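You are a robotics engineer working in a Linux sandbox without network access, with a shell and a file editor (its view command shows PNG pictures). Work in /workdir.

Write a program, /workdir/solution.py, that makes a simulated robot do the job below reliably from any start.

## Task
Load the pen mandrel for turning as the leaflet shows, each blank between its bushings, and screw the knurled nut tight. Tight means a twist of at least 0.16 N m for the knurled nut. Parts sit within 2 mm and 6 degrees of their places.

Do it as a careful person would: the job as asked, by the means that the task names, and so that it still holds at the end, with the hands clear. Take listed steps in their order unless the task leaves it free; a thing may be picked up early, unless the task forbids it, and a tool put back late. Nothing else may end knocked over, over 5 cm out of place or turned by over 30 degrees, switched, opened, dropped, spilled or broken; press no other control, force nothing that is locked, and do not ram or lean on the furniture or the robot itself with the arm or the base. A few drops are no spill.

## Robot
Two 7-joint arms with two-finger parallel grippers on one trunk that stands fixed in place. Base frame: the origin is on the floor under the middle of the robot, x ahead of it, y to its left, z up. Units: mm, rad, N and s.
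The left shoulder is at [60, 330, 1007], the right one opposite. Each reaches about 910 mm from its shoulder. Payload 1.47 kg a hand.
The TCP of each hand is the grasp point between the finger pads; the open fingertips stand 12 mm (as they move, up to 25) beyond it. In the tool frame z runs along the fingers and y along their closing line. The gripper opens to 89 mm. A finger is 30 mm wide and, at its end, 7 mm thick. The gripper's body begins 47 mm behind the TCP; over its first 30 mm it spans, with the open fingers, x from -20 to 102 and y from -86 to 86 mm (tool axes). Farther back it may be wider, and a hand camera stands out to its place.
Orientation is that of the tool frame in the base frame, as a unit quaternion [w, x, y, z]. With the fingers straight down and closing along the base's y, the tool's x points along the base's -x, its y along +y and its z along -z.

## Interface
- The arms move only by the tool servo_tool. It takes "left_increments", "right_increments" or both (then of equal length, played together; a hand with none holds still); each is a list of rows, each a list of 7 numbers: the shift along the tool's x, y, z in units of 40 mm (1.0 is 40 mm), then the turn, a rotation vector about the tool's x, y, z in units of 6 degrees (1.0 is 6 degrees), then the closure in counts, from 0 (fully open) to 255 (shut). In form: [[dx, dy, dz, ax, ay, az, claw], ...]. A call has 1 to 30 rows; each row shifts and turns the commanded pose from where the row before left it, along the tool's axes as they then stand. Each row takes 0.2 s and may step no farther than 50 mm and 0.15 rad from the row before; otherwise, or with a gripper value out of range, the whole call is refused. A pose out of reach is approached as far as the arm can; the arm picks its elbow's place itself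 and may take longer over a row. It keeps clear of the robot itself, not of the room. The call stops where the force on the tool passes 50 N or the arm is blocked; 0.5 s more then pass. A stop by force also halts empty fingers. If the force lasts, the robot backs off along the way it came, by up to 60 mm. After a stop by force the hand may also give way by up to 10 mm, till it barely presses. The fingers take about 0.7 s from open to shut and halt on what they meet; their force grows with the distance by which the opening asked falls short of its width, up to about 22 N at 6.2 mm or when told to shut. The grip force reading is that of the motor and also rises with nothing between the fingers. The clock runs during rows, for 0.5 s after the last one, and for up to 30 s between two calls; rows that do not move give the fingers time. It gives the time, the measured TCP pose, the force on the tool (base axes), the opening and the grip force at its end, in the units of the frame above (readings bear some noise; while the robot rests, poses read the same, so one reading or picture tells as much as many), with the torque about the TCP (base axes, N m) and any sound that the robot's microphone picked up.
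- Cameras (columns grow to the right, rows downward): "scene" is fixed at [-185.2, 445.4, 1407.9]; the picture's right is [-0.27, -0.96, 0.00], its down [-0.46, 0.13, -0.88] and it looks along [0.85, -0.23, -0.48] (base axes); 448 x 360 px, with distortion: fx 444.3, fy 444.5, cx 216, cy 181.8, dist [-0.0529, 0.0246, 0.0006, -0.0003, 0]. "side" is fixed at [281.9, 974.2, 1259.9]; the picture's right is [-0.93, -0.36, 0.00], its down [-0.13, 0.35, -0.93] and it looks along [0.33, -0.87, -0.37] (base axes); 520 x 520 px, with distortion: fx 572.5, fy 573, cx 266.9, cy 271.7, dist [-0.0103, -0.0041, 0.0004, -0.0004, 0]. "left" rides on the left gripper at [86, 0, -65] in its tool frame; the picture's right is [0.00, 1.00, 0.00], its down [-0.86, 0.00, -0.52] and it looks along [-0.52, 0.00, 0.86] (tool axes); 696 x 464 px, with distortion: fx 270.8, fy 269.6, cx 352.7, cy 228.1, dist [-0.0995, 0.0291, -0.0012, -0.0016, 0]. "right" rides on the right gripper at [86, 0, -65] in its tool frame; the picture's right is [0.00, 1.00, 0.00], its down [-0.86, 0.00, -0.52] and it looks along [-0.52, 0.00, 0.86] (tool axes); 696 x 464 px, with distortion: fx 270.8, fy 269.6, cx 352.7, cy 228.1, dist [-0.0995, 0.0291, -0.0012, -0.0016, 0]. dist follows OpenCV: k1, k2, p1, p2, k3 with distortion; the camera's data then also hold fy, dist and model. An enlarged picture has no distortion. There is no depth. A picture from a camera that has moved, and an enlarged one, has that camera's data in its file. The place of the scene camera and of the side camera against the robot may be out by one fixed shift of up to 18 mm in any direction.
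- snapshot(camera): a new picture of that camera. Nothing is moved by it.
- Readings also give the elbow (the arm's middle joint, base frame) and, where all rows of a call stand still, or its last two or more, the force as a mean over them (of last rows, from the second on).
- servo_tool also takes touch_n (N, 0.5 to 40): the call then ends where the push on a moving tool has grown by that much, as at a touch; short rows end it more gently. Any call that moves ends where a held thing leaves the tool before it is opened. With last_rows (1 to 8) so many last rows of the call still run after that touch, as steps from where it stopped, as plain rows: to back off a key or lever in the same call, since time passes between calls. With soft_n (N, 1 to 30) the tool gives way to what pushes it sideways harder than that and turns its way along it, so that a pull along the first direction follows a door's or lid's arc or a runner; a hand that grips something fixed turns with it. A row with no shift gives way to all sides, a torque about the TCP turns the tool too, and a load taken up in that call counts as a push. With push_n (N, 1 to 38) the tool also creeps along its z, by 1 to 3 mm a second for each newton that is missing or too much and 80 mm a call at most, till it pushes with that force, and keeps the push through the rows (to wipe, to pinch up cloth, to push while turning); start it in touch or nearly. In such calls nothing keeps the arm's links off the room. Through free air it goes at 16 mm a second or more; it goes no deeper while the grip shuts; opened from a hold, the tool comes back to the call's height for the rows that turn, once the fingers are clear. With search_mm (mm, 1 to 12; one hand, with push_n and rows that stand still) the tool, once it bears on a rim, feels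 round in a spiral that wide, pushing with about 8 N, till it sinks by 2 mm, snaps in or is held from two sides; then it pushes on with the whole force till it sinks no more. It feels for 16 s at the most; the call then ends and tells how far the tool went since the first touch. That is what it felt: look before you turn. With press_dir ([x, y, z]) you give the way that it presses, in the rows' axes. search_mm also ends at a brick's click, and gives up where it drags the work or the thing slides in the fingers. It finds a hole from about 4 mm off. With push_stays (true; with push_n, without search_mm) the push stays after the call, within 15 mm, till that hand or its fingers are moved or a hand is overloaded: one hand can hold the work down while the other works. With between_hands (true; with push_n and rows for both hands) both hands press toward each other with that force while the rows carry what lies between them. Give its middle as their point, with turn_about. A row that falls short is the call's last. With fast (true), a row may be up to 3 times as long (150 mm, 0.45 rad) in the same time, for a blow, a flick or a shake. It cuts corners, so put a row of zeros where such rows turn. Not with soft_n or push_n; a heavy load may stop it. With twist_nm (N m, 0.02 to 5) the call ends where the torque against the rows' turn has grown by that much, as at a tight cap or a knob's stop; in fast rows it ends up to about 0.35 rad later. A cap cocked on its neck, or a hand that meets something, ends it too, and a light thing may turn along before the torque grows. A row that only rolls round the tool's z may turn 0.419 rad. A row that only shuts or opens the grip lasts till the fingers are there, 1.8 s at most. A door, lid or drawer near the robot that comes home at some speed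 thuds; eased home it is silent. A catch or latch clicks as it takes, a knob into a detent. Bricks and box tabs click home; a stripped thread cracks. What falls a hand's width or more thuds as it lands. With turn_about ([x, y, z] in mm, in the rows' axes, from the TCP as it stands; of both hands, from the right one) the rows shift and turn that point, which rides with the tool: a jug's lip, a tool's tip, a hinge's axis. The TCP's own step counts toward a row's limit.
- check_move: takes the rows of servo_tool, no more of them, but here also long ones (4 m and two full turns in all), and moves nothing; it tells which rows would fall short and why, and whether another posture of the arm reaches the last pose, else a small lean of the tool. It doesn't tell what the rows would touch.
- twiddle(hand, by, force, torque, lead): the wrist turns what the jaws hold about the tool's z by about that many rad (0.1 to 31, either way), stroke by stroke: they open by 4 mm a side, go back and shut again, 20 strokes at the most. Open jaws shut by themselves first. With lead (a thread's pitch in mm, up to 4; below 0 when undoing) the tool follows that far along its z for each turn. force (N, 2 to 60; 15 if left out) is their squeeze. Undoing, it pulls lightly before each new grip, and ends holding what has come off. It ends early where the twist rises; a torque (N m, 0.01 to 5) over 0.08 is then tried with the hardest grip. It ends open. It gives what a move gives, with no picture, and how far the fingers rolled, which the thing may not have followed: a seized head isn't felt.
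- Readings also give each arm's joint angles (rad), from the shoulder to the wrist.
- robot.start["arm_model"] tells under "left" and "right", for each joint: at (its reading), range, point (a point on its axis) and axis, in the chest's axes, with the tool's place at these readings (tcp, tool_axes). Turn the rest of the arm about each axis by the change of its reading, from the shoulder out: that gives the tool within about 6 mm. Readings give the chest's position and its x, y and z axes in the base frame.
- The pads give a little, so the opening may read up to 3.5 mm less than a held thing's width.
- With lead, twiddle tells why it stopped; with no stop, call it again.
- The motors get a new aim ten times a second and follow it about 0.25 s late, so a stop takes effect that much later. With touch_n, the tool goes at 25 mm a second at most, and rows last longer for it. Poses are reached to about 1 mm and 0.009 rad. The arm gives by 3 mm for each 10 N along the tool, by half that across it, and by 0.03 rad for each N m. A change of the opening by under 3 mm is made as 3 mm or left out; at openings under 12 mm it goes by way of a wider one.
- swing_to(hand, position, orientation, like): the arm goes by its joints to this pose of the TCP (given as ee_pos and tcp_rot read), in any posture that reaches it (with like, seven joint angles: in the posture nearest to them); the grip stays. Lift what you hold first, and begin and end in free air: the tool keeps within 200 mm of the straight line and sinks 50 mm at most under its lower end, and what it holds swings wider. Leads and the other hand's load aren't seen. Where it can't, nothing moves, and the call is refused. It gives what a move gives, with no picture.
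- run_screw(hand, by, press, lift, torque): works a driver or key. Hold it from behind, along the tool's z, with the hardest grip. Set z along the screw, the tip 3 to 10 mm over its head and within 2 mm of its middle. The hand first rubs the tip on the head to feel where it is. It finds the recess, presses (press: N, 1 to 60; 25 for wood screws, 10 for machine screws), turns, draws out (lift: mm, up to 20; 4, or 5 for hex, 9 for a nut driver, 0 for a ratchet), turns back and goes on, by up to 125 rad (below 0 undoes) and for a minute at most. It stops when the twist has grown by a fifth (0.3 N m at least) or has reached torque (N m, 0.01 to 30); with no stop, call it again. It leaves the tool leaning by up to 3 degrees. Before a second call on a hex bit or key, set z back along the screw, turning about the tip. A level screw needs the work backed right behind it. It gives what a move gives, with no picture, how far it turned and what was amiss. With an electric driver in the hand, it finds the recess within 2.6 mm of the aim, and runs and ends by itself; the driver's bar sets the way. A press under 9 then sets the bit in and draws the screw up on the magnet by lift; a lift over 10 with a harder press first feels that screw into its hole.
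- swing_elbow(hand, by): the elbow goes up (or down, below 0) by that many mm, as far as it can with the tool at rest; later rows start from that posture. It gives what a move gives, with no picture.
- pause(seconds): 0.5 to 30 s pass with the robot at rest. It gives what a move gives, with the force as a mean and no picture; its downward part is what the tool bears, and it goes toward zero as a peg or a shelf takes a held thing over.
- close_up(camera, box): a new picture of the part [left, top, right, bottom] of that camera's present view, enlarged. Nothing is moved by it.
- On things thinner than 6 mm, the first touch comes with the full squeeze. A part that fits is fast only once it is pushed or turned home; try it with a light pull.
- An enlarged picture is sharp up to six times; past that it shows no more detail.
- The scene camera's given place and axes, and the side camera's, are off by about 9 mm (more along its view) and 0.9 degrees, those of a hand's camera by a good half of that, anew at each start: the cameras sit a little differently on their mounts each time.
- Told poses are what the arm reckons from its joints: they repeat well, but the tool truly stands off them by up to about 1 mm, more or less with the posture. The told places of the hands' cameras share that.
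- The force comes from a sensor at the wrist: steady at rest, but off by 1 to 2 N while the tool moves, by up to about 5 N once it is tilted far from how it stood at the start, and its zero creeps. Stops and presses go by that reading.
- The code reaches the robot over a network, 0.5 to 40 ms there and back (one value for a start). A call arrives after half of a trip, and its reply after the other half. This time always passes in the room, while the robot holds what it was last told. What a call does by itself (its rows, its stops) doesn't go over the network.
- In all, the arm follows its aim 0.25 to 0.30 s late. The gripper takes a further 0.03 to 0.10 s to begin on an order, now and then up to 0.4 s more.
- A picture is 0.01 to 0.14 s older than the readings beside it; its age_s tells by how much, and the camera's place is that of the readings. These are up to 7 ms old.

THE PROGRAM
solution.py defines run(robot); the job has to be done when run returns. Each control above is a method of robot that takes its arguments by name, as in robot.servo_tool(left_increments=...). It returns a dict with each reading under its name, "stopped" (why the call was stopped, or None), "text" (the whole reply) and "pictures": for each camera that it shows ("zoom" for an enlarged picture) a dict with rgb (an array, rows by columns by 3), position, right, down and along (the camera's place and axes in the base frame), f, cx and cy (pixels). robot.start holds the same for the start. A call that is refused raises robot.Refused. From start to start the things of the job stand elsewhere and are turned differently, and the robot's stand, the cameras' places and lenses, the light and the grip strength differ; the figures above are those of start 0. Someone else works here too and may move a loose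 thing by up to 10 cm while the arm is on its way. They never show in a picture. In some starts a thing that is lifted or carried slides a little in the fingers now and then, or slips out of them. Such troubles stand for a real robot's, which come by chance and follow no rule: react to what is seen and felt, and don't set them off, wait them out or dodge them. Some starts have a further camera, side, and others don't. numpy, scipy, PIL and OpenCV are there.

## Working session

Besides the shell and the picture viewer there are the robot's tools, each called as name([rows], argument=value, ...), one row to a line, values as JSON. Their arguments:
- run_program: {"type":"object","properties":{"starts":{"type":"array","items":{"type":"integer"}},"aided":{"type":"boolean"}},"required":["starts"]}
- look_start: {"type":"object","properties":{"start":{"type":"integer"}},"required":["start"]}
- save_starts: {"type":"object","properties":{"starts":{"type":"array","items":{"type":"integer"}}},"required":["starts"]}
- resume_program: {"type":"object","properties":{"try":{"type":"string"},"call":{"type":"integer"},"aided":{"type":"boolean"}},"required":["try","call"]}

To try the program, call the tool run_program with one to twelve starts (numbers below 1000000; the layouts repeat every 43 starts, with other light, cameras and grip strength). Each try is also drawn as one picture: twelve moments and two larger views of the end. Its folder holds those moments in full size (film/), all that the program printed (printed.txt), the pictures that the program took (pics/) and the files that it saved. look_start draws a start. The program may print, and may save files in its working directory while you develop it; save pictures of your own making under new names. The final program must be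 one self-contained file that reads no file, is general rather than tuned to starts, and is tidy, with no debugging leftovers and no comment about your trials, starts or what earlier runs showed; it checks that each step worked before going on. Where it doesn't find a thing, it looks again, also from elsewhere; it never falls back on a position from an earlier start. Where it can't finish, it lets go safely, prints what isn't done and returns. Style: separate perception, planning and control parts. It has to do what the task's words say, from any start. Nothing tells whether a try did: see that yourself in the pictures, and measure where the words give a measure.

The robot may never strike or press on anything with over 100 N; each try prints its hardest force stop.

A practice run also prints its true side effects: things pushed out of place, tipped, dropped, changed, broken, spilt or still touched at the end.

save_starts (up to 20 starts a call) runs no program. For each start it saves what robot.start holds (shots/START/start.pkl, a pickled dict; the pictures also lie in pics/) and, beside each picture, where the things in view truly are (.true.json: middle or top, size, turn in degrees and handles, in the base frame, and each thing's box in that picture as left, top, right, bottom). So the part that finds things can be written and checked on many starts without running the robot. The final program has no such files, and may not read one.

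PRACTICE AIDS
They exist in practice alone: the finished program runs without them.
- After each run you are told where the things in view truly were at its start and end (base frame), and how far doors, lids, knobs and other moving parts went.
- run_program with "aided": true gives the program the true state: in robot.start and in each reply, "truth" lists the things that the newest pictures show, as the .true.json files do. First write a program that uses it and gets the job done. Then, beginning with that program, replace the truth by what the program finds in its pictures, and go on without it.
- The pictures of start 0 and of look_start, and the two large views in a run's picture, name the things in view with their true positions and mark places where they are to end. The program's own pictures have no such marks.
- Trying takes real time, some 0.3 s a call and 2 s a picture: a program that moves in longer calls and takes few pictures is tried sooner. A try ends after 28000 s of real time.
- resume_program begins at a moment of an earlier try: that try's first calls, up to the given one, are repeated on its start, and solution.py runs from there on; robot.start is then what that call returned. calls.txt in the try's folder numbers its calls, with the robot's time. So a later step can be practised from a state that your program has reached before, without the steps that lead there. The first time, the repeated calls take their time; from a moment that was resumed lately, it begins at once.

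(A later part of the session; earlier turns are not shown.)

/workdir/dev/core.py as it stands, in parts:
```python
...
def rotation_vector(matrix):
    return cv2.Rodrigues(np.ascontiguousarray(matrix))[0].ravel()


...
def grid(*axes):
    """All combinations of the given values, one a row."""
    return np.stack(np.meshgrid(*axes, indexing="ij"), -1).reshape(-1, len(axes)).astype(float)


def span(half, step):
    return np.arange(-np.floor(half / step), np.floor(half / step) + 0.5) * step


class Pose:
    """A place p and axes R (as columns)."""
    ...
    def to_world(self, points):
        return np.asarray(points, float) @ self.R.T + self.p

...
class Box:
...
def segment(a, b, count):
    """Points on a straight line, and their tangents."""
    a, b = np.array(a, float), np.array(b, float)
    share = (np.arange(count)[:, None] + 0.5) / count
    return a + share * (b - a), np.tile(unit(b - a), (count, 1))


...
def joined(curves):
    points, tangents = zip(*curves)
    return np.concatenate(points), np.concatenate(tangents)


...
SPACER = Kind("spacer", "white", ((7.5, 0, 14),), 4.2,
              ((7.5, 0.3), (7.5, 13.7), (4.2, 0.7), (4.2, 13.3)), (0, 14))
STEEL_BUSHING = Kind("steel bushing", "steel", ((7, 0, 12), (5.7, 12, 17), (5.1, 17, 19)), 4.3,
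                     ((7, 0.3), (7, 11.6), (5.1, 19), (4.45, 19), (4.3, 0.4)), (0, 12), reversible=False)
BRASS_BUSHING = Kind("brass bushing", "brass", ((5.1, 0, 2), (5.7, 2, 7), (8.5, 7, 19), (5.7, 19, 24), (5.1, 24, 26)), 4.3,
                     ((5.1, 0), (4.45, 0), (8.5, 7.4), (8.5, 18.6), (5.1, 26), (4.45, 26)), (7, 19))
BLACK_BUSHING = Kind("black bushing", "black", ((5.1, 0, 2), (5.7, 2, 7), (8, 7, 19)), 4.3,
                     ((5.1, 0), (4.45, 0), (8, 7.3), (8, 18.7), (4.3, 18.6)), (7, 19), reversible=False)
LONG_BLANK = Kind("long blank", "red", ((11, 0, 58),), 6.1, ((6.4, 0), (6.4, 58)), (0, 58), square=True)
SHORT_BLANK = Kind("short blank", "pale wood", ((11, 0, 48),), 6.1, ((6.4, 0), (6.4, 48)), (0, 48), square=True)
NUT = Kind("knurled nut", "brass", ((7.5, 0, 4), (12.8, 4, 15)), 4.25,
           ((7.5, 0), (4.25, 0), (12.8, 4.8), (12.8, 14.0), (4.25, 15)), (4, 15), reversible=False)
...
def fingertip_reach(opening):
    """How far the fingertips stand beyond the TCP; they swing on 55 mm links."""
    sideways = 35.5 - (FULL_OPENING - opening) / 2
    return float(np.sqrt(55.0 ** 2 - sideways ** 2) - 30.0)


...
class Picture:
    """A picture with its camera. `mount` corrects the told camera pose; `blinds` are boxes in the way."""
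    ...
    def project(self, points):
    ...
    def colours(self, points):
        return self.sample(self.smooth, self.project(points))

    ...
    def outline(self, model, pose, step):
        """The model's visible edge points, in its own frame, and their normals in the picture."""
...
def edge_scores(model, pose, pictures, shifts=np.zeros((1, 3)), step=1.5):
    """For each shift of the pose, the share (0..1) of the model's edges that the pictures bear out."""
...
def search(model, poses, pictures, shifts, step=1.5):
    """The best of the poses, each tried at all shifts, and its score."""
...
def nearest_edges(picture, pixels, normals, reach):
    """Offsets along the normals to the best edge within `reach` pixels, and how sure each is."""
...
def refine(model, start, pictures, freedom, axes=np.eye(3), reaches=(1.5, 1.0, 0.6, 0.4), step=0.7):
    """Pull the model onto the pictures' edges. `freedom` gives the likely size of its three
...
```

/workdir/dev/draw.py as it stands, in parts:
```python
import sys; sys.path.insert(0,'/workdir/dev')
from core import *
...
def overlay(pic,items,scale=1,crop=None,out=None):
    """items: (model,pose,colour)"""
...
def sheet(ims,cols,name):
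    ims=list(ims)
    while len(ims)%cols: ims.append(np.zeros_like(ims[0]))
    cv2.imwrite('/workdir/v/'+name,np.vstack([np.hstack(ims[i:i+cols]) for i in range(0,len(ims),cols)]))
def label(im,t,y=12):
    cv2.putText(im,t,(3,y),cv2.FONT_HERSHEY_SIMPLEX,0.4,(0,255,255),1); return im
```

run_program(starts=[122,123,124,125,126,127,128,106,107,113,117,130], aided=true)

```text
start 122: the program ran to its end; ended at 36 s after 32 calls; force stops 0; side effects: none; picture: runs/017_start122/film.png
truly, at the start (base frame, mm): spacer middle [373.0, 429.0, 737.0], turned -44.0 degrees; steel bushing middle [469.0, 429.0, 754.0], turned -58.0 degrees; long pen blank middle [691.0, 235.0, 759.0], turned -130.0 degrees; brass bushing middle [497.0, 404.0, 758.0], turned -93.0 degrees; short pen blank middle [846.0, 141.0, 769.0], turned -16.0 degrees; black bushing middle [522.0, 344.0, 754.0], turned -58.0 degrees; spacer middle [713.0, 361.0, 737.0], turned 77.0 degrees; knurled nut middle [566.0, 371.0, 752.0], turned -58.0 degrees
truly, at the end (base frame, mm): spacer middle [373.0, 429.0, 737.0], turned -44.0 degrees; steel bushing middle [469.0, 429.0, 754.0], turned -58.0 degrees; long pen blank middle [691.0, 235.0, 759.0], turned -130.0 degrees; brass bushing middle [497.0, 404.0, 758.0], turned -93.0 degrees; short pen blank middle [846.0, 141.0, 769.0], turned -16.0 degrees; black bushing middle [522.0, 344.0, 754.0], turned -58.0 degrees; spacer middle [713.0, 361.0, 737.0], turned 77.0 degrees; knurled nut middle [566.0, 371.0, 752.0], turned -58.0 degrees; bushing board middle [517.0, 400.0, 743.0], turned -58.0 degrees; kit tray middle [363.0, 624.0, 748.0], turned -45.0 degrees; mandrel leaflet middle [838.0, 471.0, 863.0], turned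 -58.0 degrees

start 123: the program ran to its end; ended at 33 s after 32 calls; force stops 0; side effects: none; picture: runs/017_start123/film.png
truly, at the start (base frame, mm): spacer middle [768.0, -227.0, 737.0], turned -20.0 degrees; steel bushing middle [569.0, -68.0, 754.0], turned -54.0 degrees; long pen blank middle [584.0, -215.0, 741.0], turned 87.0 degrees; brass bushing middle [598.0, -108.0, 758.0], turned -54.0 degrees; short pen blank middle [579.0, -336.0, 769.0], turned 128.0 degrees; black bushing middle [628.0, -149.0, 754.0], turned -54.0 degrees; spacer middle [709.0, 25.0, 737.0], turned 93.0 degrees; knurled nut middle [670.0, -118.0, 752.0], turned -54.0 degrees
truly, at the end (base frame, mm): spacer middle [768.0, -227.0, 737.0], turned -20.0 degrees; steel bushing middle [569.0, -68.0, 754.0], turned -54.0 degrees; long pen blank middle [584.0, -215.0, 741.0], turned 87.0 degrees; brass bushing middle [598.0, -108.0, 758.0], turned -54.0 degrees; short pen blank middle [579.0, -336.0, 769.0], turned 128.0 degrees; black bushing middle [628.0, -149.0, 754.0], turned -54.0 degrees; spacer middle [709.0, 25.0, 737.0], turned 93.0 degrees; knurled nut middle [670.0, -118.0, 752.0], turned -54.0 degrees; bushing board middle [619.0, -93.0, 743.0], turned -54.0 degrees; blank stand middle [586.0, -325.0, 743.0], turned -87.0 degrees; kit tray middle [698.0, 185.0, 748.0], turned -90.0 degrees

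start 124: the program ran to its end; ended at 34 s after 32 calls; force stops 0; side effects: none; picture: runs/017_start124/film.png
truly, at the start (base frame, mm): spacer middle [596.0, -71.0, 737.0], turned 9.0 degrees; steel bushing middle [656.0, -18.0, 754.0], turned 177.0 degrees; long pen blank middle [751.0, -278.0, 741.0], turned -15.0 degrees; brass bushing middle [664.0, -87.0, 758.0], turned -87.0 degrees; short pen blank middle [701.0, -407.0, 769.0], turned -114.0 degrees; black bushing middle [667.0, -136.0, 754.0], turned -87.0 degrees; spacer middle [611.0, -228.0, 737.0], turned -140.0 degrees; knurled nut middle [719.0, -134.0, 752.0], turned -87.0 degrees
truly, at the end (base frame, mm): spacer middle [596.0, -71.0, 737.0], turned 9.0 degrees; steel bushing middle [656.0, -18.0, 754.0], turned 177.0 degrees; long pen blank middle [751.0, -278.0, 741.0], turned -15.0 degrees; brass bushing middle [664.0, -87.0, 758.0], turned -87.0 degrees; short pen blank middle [701.0, -407.0, 769.0], turned -114.0 degrees; black bushing middle [667.0, -136.0, 754.0], turned -87.0 degrees; spacer middle [611.0, -228.0, 737.0], turned -140.0 degrees; knurled nut middle [719.0, -134.0, 752.0], turned -87.0 degrees; bushing board middle [690.0, -85.0, 743.0], turned -87.0 degrees; kit tray middle [698.0, 185.0, 748.0], turned -90.0 degrees

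start 125: the program ran to its end; ended at 36 s after 32 calls; force stops 0; side effects: none; picture: runs/017_start125/film.png
truly, at the start (base frame, mm): spacer middle [434.0, 400.0, 737.0], turned 89.0 degrees; steel bushing middle [450.0, 324.0, 754.0], turned -42.0 degrees; long pen blank middle [663.0, 147.0, 774.0], turned 174.0 degrees; brass bushing middle [471.0, 281.0, 758.0], turned -172.0 degrees; short pen blank middle [687.0, 111.0, 769.0], turned -62.0 degrees; black bushing middle [525.0, 257.0, 754.0], turned -42.0 degrees; spacer middle [413.0, 369.0, 737.0], turned 104.0 degrees; knurled nut middle [576.0, 296.0, 752.0], turned 48.0 degrees
truly, at the end (base frame, mm): spacer middle [434.0, 400.0, 737.0], turned 89.0 degrees; steel bushing middle [450.0, 324.0, 754.0], turned -42.0 degrees; long pen blank middle [663.0, 147.0, 774.0], turned 174.0 degrees; brass bushing middle [471.0, 281.0, 758.0], turned -172.0 degrees; short pen blank middle [687.0, 111.0, 769.0], turned -62.0 degrees; black bushing middle [525.0, 257.0, 754.0], turned -42.0 degrees; spacer middle [413.0, 369.0, 737.0], turned 104.0 degrees; knurled nut middle [576.0, 296.0, 752.0], turned 48.0 degrees; bushing board middle [505.0, 310.0, 743.0], turned -42.0 degrees; kit tray middle [363.0, 624.0, 748.0], turned -45.0 degrees; blank stand middle [673.0, 137.0, 743.0], turned -62.0 degrees

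start 126: the program ran to its end; ended at 36 s after 32 calls; force stops 0; side effects: none; picture: runs/017_start126/film.png
truly, at the start (base frame, mm): spacer middle [587.0, -110.0, 737.0], turned 36.0 degrees; steel bushing middle [713.0, -68.0, 754.0], turned -125.0 degrees; long pen blank middle [633.0, -386.0, 774.0], turned -73.0 degrees; brass bushing middle [712.0, -111.0, 758.0], turned 163.0 degrees; short pen blank middle [591.0, -461.0, 769.0], turned -106.0 degrees; black bushing middle [691.0, -160.0, 754.0], turned -92.0 degrees; spacer middle [550.0, -63.0, 737.0], turned 126.0 degrees; knurled nut middle [761.0, -172.0, 752.0], turned 137.0 degrees; blank stand middle [600.0, -432.0, 743.0], turned -106.0 degrees
truly, at the end (base frame, mm): spacer middle [587.0, -110.0, 737.0], turned 36.0 degrees; steel bushing middle [713.0, -68.0, 754.0], turned -125.0 degrees; long pen blank middle [633.0, -386.0, 774.0], turned -73.0 degrees; brass bushing middle [712.0, -111.0, 758.0], turned 163.0 degrees; short pen blank middle [591.0, -461.0, 769.0], turned -106.0 degrees; black bushing middle [691.0, -160.0, 754.0], turned -92.0 degrees; spacer middle [550.0, -63.0, 737.0], turned 126.0 degrees; knurled nut middle [761.0, -172.0, 752.0], turned 137.0 degrees; bushing board middle [719.0, -111.0, 743.0], turned -92.0 degrees; kit tray middle [698.0, 185.0, 748.0], turned -90.0 degrees

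start 127: the program ran to its end; ended at 34 s after 32 calls; force stops 0; side effects: none; picture: runs/017_start127/film.png
truly, at the start (base frame, mm): spacer middle [742.0, -199.0, 737.0], turned -3.0 degrees; steel bushing middle [558.0, -8.0, 754.0], turned -67.0 degrees; long pen blank middle [651.0, -295.0, 759.0], turned 114.0 degrees; brass bushing middle [578.0, -54.0, 758.0], turned -67.0 degrees; short pen blank middle [643.0, -428.0, 769.0], turned -59.0 degrees; black bushing middle [603.0, -79.0, 754.0], turned 110.0 degrees; spacer middle [760.0, 9.0, 737.0], turned 177.0 degrees; knurled nut middle [645.0, -79.0, 752.0], turned -67.0 degrees
truly, at the end (base frame, mm): spacer middle [742.0, -199.0, 737.0], turned -3.0 degrees; steel bushing middle [558.0, -8.0, 754.0], turned -67.0 degrees; long pen blank middle [651.0, -295.0, 759.0], turned 114.0 degrees; brass bushing middle [578.0, -54.0, 758.0], turned -67.0 degrees; short pen blank middle [643.0, -428.0, 769.0], turned -59.0 degrees; black bushing middle [603.0, -79.0, 754.0], turned 110.0 degrees; spacer middle [760.0, 9.0, 737.0], turned 177.0 degrees; knurled nut middle [645.0, -79.0, 752.0], turned -67.0 degrees; bushing board middle [602.0, -43.0, 743.0], turned -67.0 degrees; kit tray middle [698.0, 235.0, 748.0], turned -90.0 degrees

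start 128: the program ran to its end; ended at 35 s after 32 calls; force stops 0; side effects: none; picture: runs/017_start128/film.png
truly, at the start (base frame, mm): spacer middle [725.0, -165.0, 737.0], turned 65.0 degrees; steel bushing middle [579.0, -51.0, 754.0], turned -107.0 degrees; long pen blank middle [581.0, -264.0, 774.0], turned -68.0 degrees; brass bushing middle [552.0, -85.0, 758.0], turned -17.0 degrees; short pen blank middle [603.0, -320.0, 769.0], turned -68.0 degrees; black bushing middle [550.0, -146.0, 754.0], turned -107.0 degrees; spacer middle [759.0, -165.0, 737.0], turned -160.0 degrees; knurled nut middle [585.0, -152.0, 752.0], turned 68.0 degrees
truly, at the end (base frame, mm): spacer middle [725.0, -165.0, 737.0], turned 65.0 degrees; steel bushing middle [579.0, -51.0, 754.0], turned -107.0 degrees; long pen blank middle [581.0, -264.0, 774.0], turned -68.0 degrees; brass bushing middle [552.0, -85.0, 758.0], turned -17.0 degrees; short pen blank middle [603.0, -320.0, 769.0], turned -68.0 degrees; black bushing middle [550.0, -146.0, 754.0], turned -107.0 degrees; spacer middle [759.0, -165.0, 737.0], turned -160.0 degrees; knurled nut middle [585.0, -152.0, 752.0], turned 68.0 degrees; bushing board middle [589.0, -106.0, 743.0], turned -107.0 degrees; blank stand middle [592.0, -292.0, 743.0], turned -68.0 degrees; kit tray middle [698.0, 185.0, 748.0], turned -90.0 degrees; mandrel leaflet middle [938.0, -218.0, 863.0], turned -88.0 degrees

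start 106: the program ran to its end; ended at 35 s after 32 calls; force stops 0; side effects: none; picture: runs/017_start106/film.png
truly, at the start (base frame, mm): spacer middle [549.0, -256.0, 737.0], turned -132.0 degrees; steel bushing middle [610.0, -21.0, 754.0], turned -72.0 degrees; long pen blank middle [638.0, -376.0, 759.0], turned -44.0 degrees; brass bushing middle [626.0, -69.0, 758.0], turned -72.0 degrees; short pen blank middle [606.0, -474.0, 769.0], turned -106.0 degrees; black bushing middle [642.0, -116.0, 754.0], turned -72.0 degrees; spacer middle [557.0, -191.0, 737.0], turned 164.0 degrees; knurled nut middle [706.0, -110.0, 752.0], turned 97.0 degrees; blank stand middle [614.0, -445.0, 743.0], turned -106.0 degrees
truly, at the end (base frame, mm): spacer middle [549.0, -256.0, 737.0], turned -132.0 degrees; steel bushing middle [610.0, -21.0, 754.0], turned -72.0 degrees; long pen blank middle [638.0, -376.0, 759.0], turned -44.0 degrees; brass bushing middle [626.0, -69.0, 758.0], turned -72.0 degrees; short pen blank middle [606.0, -474.0, 769.0], turned -106.0 degrees; black bushing middle [642.0, -116.0, 754.0], turned -72.0 degrees; spacer middle [557.0, -191.0, 737.0], turned 164.0 degrees; knurled nut middle [706.0, -110.0, 752.0], turned 97.0 degrees; bushing board middle [650.0, -60.0, 743.0], turned -72.0 degrees; mandrel leaflet middle [871.0, -251.0, 863.0], turned -100.0 degrees; kit tray middle [698.0, 185.0, 748.0], turned -90.0 degrees

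start 107: the program ran to its end; ended at 36 s after 32 calls; force stops 0; side effects: none; picture: runs/017_start107/film.png
truly, at the start (base frame, mm): spacer middle [516.0, 335.0, 737.0], turned 81.0 degrees; steel bushing middle [448.0, 456.0, 754.0], turned -49.0 degrees; long pen blank middle [699.0, 223.0, 759.0], turned -168.0 degrees; brass bushing middle [481.0, 418.0, 758.0], turned -49.0 degrees; short pen blank middle [741.0, 59.0, 769.0], turned -128.0 degrees; black bushing middle [514.0, 380.0, 754.0], turned -49.0 degrees; spacer middle [442.0, 360.0, 737.0], turned 112.0 degrees; knurled nut middle [553.0, 415.0, 752.0], turned -49.0 degrees
truly, at the end (base frame, mm): spacer middle [516.0, 335.0, 737.0], turned 81.0 degrees; steel bushing middle [448.0, 456.0, 754.0], turned -49.0 degrees; long pen blank middle [699.0, 223.0, 759.0], turned -168.0 degrees; brass bushing middle [481.0, 418.0, 758.0], turned -49.0 degrees; short pen blank middle [741.0, 59.0, 769.0], turned -128.0 degrees; black bushing middle [514.0, 380.0, 754.0], turned -49.0 degrees; spacer middle [442.0, 360.0, 737.0], turned 112.0 degrees; knurled nut middle [553.0, 415.0, 752.0], turned -49.0 degrees; bushing board middle [501.0, 435.0, 743.0], turned -49.0 degrees; kit tray middle [363.0, 624.0, 748.0], turned -45.0 degrees

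start 113: the program ran to its end; ended at 37 s after 32 calls; force stops 0; side effects: none; picture: runs/017_start113/film.png
truly, at the start (base frame, mm): spacer middle [474.0, 313.0, 737.0], turned -105.0 degrees; steel bushing middle [471.0, 478.0, 754.0], turned -54.0 degrees; long pen blank middle [717.0, 250.0, 759.0], turned 25.0 degrees; brass bushing middle [501.0, 437.0, 758.0], turned -54.0 degrees; short pen blank middle [750.0, 137.0, 769.0], turned -86.0 degrees; black bushing middle [530.0, 397.0, 754.0], turned -54.0 degrees; spacer middle [627.0, 168.0, 737.0], turned 118.0 degrees; knurled nut middle [588.0, 417.0, 752.0], turned -105.0 degrees
truly, at the end (base frame, mm): spacer middle [474.0, 313.0, 737.0], turned -105.0 degrees; steel bushing middle [471.0, 478.0, 754.0], turned -54.0 degrees; long pen blank middle [717.0, 250.0, 759.0], turned 25.0 degrees; brass bushing middle [501.0, 437.0, 758.0], turned -54.0 degrees; short pen blank middle [750.0, 137.0, 769.0], turned -86.0 degrees; black bushing middle [530.0, 397.0, 754.0], turned -54.0 degrees; spacer middle [627.0, 168.0, 737.0], turned 118.0 degrees; knurled nut middle [588.0, 417.0, 752.0], turned -105.0 degrees; bushing board middle [522.0, 453.0, 743.0], turned -54.0 degrees; kit tray middle [363.0, 624.0, 748.0], turned -45.0 degrees

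start 117: the program ran to its end; ended at 35 s after 32 calls; force stops 0; side effects: none; picture: runs/017_start117/film.png
truly, at the start (base frame, mm): spacer middle [474.0, 532.0, 737.0], turned -66.0 degrees; steel bushing middle [451.0, 427.0, 754.0], turned -46.0 degrees; long pen blank middle [709.0, 245.0, 759.0], turned 112.0 degrees; brass bushing middle [486.0, 391.0, 758.0], turned -46.0 degrees; short pen blank middle [725.0, 119.0, 769.0], turned -50.0 degrees; black bushing middle [508.0, 362.0, 754.0], turned 42.0 degrees; spacer middle [526.0, 559.0, 737.0], turned 80.0 degrees; knurled nut middle [558.0, 391.0, 752.0], turned -46.0 degrees
truly, at the end (base frame, mm): spacer middle [474.0, 532.0, 737.0], turned -66.0 degrees; steel bushing middle [451.0, 427.0, 754.0], turned -46.0 degrees; long pen blank middle [709.0, 245.0, 759.0], turned 112.0 degrees; brass bushing middle [486.0, 391.0, 758.0], turned -46.0 degrees; short pen blank middle [725.0, 119.0, 769.0], turned -50.0 degrees; black bushing middle [508.0, 362.0, 754.0], turned 42.0 degrees; spacer middle [526.0, 559.0, 737.0], turned 80.0 degrees; knurled nut middle [558.0, 391.0, 752.0], turned -46.0 degrees; bushing board middle [505.0, 409.0, 743.0], turned -46.0 degrees; mandrel leaflet middle [792.0, 454.0, 863.0], turned -60.0 degrees; kit tray middle [363.0, 624.0, 748.0], turned -45.0 degrees

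start 130: the program ran to its end; ended at 34 s after 32 calls; force stops 0; side effects: none; picture: runs/017_start130/film.png
truly, at the start (base frame, mm): spacer middle [649.0, -134.0, 752.0], turned 5.0 degrees; steel bushing middle [569.0, -71.0, 754.0], turned -77.0 degrees; long pen blank middle [783.0, -382.0, 774.0], turned -129.0 degrees; brass bushing middle [580.0, -120.0, 758.0], turned -77.0 degrees; short pen blank middle [751.0, -455.0, 769.0], turned -116.0 degrees; black bushing middle [592.0, -221.0, 738.0], turned 14.0 degrees; spacer middle [578.0, -369.0, 737.0], turned 137.0 degrees; knurled nut middle [649.0, -172.0, 752.0], turned 94.0 degrees
truly, at the end (base frame, mm): spacer middle [649.0, -134.0, 752.0], turned 5.0 degrees; steel bushing middle [569.0, -71.0, 754.0], turned -77.0 degrees; long pen blank middle [783.0, -382.0, 774.0], turned -129.0 degrees; brass bushing middle [580.0, -120.0, 758.0], turned -77.0 degrees; short pen blank middle [751.0, -455.0, 769.0], turned -116.0 degrees; black bushing middle [592.0, -221.0, 738.0], turned 14.0 degrees; spacer middle [578.0, -369.0, 737.0], turned 137.0 degrees; knurled nut middle [649.0, -172.0, 752.0], turned 94.0 degrees; bushing board middle [605.0, -114.0, 743.0], turned -77.0 degrees; kit tray middle [698.0, 185.0, 748.0], turned -90.0 degrees; mandrel leaflet middle [951.0, -187.0, 863.0], turned -85.0 degrees
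```

```bash
cd /workdir && cat >> dev/draw.py <<'E'
NAMES={'spacer':SPACER,'steel bushing':STEEL_BUSHING,'long pen blank':LONG_BLANK,'brass bushing':BRASS_BUSHING,'short pen blank':SHORT_BLANK,'black bushing':BLACK_BUSHING,'knurled nut':NUT}
def surveys(): return {int(f.split('start')[1].split('/')[0]):f for f in sorted(glob.glob('/workdir/runs/01[5-7]_start*/survey.pkl')) if 'start86' not in f}
def load(s):
    d=pickle.load(open(surveys()[s],'rb'))
    d['views']=[[Picture(shot,d['mount'],[Box(Pose(p,R),h) for p,R,h in bl]) for shot,bl in v] for v in d['views']]
    d['M']=Pose(*d['M']); tr=[]
    for t in d['truth']:
        if not any(t['name']==o['name'] and np.linalg.norm(np.subtract(t['centre'],o['centre']))<4 for o in tr): tr.append(t)
    d['truth']=tr; d['by']={t['name']:t for t in tr}
    return d
E
python3 - <<'E'
import sys,time; sys.path.insert(0,'dev')
from draw import *
ims=[]
for s in surveys():
    d=load(s)
    if 'F' not in d: continue
    shot,p,R,o=d['F']; pic=Picture(shot,d['mount']); print(s,o,d['M'].p,d['mount'],len(d['views']))
    ims.append(cv2.resize(pic.rgb[...,::-1],(464,309),interpolation=cv2.INTER_AREA))
    if s==122: 
        g=grid(np.arange(32,-22,-0.08),np.arange(-5,45,0.08)); pts=np.c_[np.full(len(g),15),g[:,1],g[:,0]].reshape(675,625,3)
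        big=np.clip(255*(pic.colours(Pose(p,R).to_world(pts))/255)**0.6,0,255).astype(np.uint8)[...,::-1].copy()
        for y in range(0,45,5): cv2.line(big,(int((y+5)/.08),0),(int((y+5)/.08),8),(0,255,0)); label(big,'')
        for z in range(-20,32,5): cv2.putText(big,'-%d'%z,(0,int((32-z)/.08)+3),0,0.4,(0,255,0))
sheet(ims,4,'a.png')
E
```

```text
106 49.9 [ 686.81 -249.68  748.99] [-0.37 -6.51 -4.11  0.    0.01  0.01] 3
107 50.0 [663.16 309.93 746.8 ] [-3.45 -1.1   6.42  0.   -0.   -0.01] 3
113 50.0 [661.99 309.16 746.29] [-2.38  2.56  8.58 -0.    0.02 -0.  ] 3
117 50.2 [662.68 309.47 745.56] [ 2.23  5.3  -6.06 -0.01 -0.    0.01] 3
122 50.0 [664.59 310.84 745.02] [-2.44 -5.84 -0.2   0.01  0.    0.  ] 3
123 49.9 [ 687.48 -249.91  747.77] [  1.51  -3.34 -16.51   0.01  -0.    -0.01] 3
124 49.9 [ 687.9  -250.29  746.89] [  0.5   -2.04 -10.69   0.     0.    -0.  ] 3
125 50.0 [663.24 309.61 745.81] [ 3.28 -0.93  2.85  0.   -0.    0.  ] 3
126 50.0 [ 687.88 -249.6   748.42] [-1.66  0.74 -0.27 -0.01  0.01 -0.01] 3
127 49.9 [ 688.71 -200.71  747.95] [-4.17 -5.07  3.34  0.    0.    0.  ] 3
128 49.9 [ 688.29 -248.71  749.53] [-0.11 -1.67 -7.98 -0.01  0.    0.  ] 3
130 50.0 [ 687.11 -249.82  747.3 ] [ 3.6  -4.61  4.22  0.   -0.   -0.01] 3
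```

View /workdir/v/a.png

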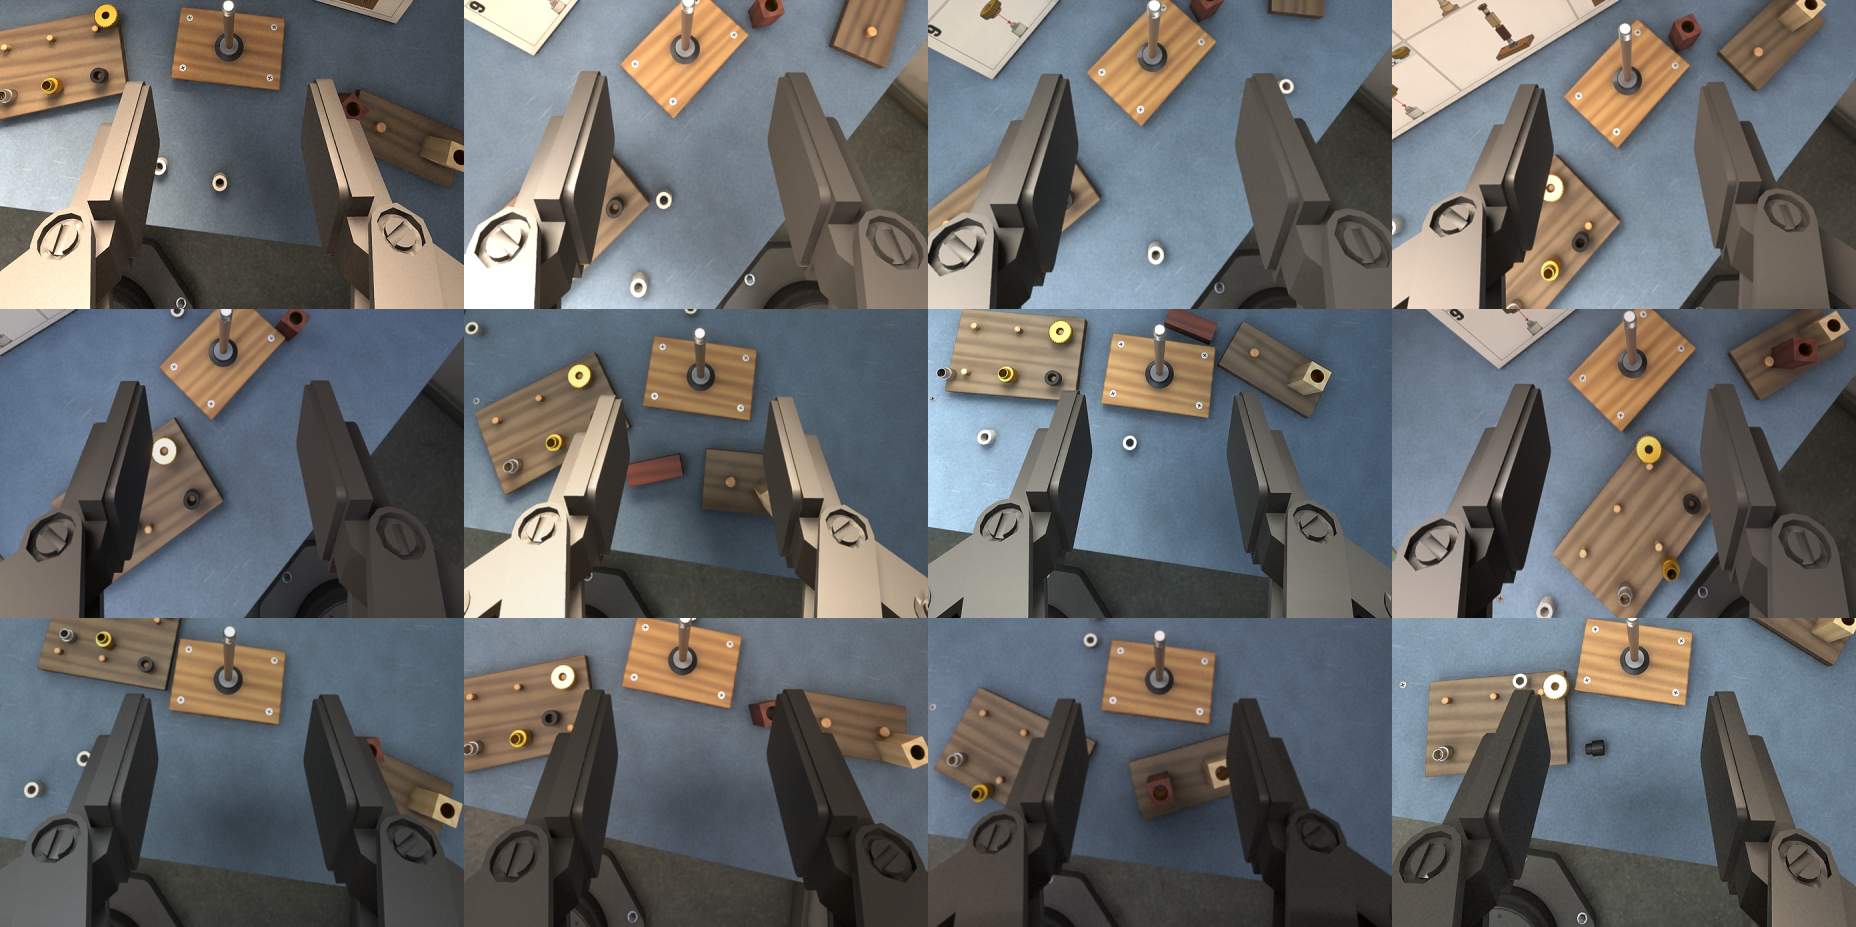

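```bash
cd /workdir && cat > dev/t_fing.py <<'E'
import sys,time; sys.path.insert(0,'/workdir/dev')
from draw import *
P=dict(outer=6.6,end=0.8,tip=0.3,far=14.7,rear=38.6,back=6.0)
def lines(o):
    t=fingertip_reach(o); g=o/2; L={k:[] for k in P}
    for sd in (-1,1):
        for k,(a,b,n) in dict(outer=((15,g+P['outer'],t-37),(15,g+P['outer'],t-3),24),end=((14.5,g+2.2,t-P['end']),(14.5,g+6,t-P['end']),8),
            tip=((11,g,t-P['tip']),(-11,g,t-P['tip']),16),far=((-P['far'],g,t-4),(-P['far'],g,t-34),16),rear=((15,g+2.2,t-P['rear']),(15,g+6,t-P['rear']),8),back=((9,g+9,t-P['back']),(9,g+11,t-P['back']),4)).items():
            L[k].append(segment(np.array(a)*[1,sd,1],np.array(b)*[1,sd,1],n))
    return {k:joined(v) for k,v in L.items()}
class F:
    def __init__(s,c): s.c=c
    def edges(s,eye,step): return s.c
data=[(s,d) for s in surveys() for d in [pickle.load(open(surveys()[s],'rb'))] if 'F' in d]
data=[(s,d['F'],d['mount'],d['M'][0]) for s,d in data]
for it in range(3):
    res={k:[] for k in P}; ims=[]
    for s,(shot,p,R,o),mount,M in data:
        pic=Picture(shot,mount); L=lines(50); m=F(joined(L.values())); T=Pose(p,R); ax=pic.camera.R
        pose,sc=search(m,[T],[pic],grid(span(4,.25),span(4,.25),span(4,1))@ax.T)
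        pose=refine(m,pose,[pic],[2,2,2,.002,.002,.005],axes=ax,reaches=(.8,.5,.3))
        if it==2: print(s,ax.T@(pose.p-T.p),np.degrees(ax.T@rotation_vector(pose.R@T.R.T)),round(sc,2),edge_scores(m,pose,[pic]),M[2].round(1))
        ims.append(overlay(pic,[(m,pose,(0,255,0))],scale=1.4))
        for k in P:
            loc,n=pic.outline(F(L[k]),pose,1); px=pic.project(pose.to_world(loc)); off,su=nearest_edges(pic,px,n,6 if k in('back','rear') else 4)
            P[k]+=0.1; l2=lines(50)[k][0]; P[k]-=0.1
            if len(l2)!=len(loc): continue
            sl=((pic.project(pose.to_world(l2))-px)*n).sum(1)/0.1
            res[k].append(np.median((off/sl)[su>0.3]) if (su>0.3).any() else 0)
    for k in P:
        if k not in('tip',): P[k]+=np.median(res[k])
    print({k:(round(P[k],2),round(np.std(res[k]),2)) for k in P})
sheet([ims[0],ims[6]],2,'a.png')
E
python3 dev/t_fing.py
```

```text
{'outer': (np.float64(6.67), np.float64(0.07)), 'end': (np.float64(0.81), np.float64(0.04)), 'tip': (0.3, np.float64(0.23)), 'far': (np.float64(15.86), np.float64(0.48)), 'rear': (np.float64(38.6), np.float64(0.01)), 'back': (np.float64(6.0), np.float64(0.48))}
{'outer': (np.float64(6.7), np.float64(0.02)), 'end': (np.float64(0.85), np.float64(0.03)), 'tip': (0.3, np.float64(0.15)), 'far': (np.float64(15.93), np.float64(0.19)), 'rear': (np.float64(38.6), np.float64(0.01)), 'back': (np.float64(5.41), np.float64(0.57))}
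106 [ 0.43  0.22 -3.22] [ 0.01 -0.01 -0.11] 0.79 [0.8] 749.0
107 [-0.1  -0.02 -1.23] [-0.   -0.01  0.04] 0.77 [0.79] 746.8
113 [-0.22  0.46 -1.68] [ 0.   -0.02 -0.2 ] 0.76 [0.78] 746.3
117 [-0.31  0.04 -1.27] [ 0.   -0.02 -0.03] 0.79 [0.81] 745.6
122 [-1.61 -0.99 -0.19] [0.01 0.02 0.03] 0.78 [0.79] 745.0
123 [-0.08 -0.13 -2.71] [ 0.01  0.   -0.15] 0.77 [0.78] 747.8
124 [-0.05 -0.35 -2.29] [0.01 0.01 0.16] 0.79 [0.8] 746.9
125 [ 0.14 -0.19 -1.26] [-0.   -0.02  0.2 ] 0.78 [0.81] 745.8
126 [ 0.07 -0.42 -2.4 ] [-0.   -0.01 -0.19] 0.78 [0.82] 748.4
127 [ 1.3  -0.84 -2.44] [-0.01 -0.   -0.2 ] 0.72 [0.74] 747.9
128 [-1.32 -0.39 -2.25] [-0.    0.    0.09] 0.72 [0.73] 749.5
130 [ 0.27 -0.28 -2.28] [ 0.   -0.01  0.07] 0.78 [0.8] 747.3
{'outer': (np.float64(6.72), np.float64(0.01)), 'end': (np.float64(0.86), np.float64(0.02)), 'tip': (0.3, np.float64(0.15)), 'far': (np.float64(15.92), np.float64(0.16)), 'rear': (np.float64(38.6), np.float64(0.01)), 'back': (np.float64(4.95), np.float64(0.49))}
```

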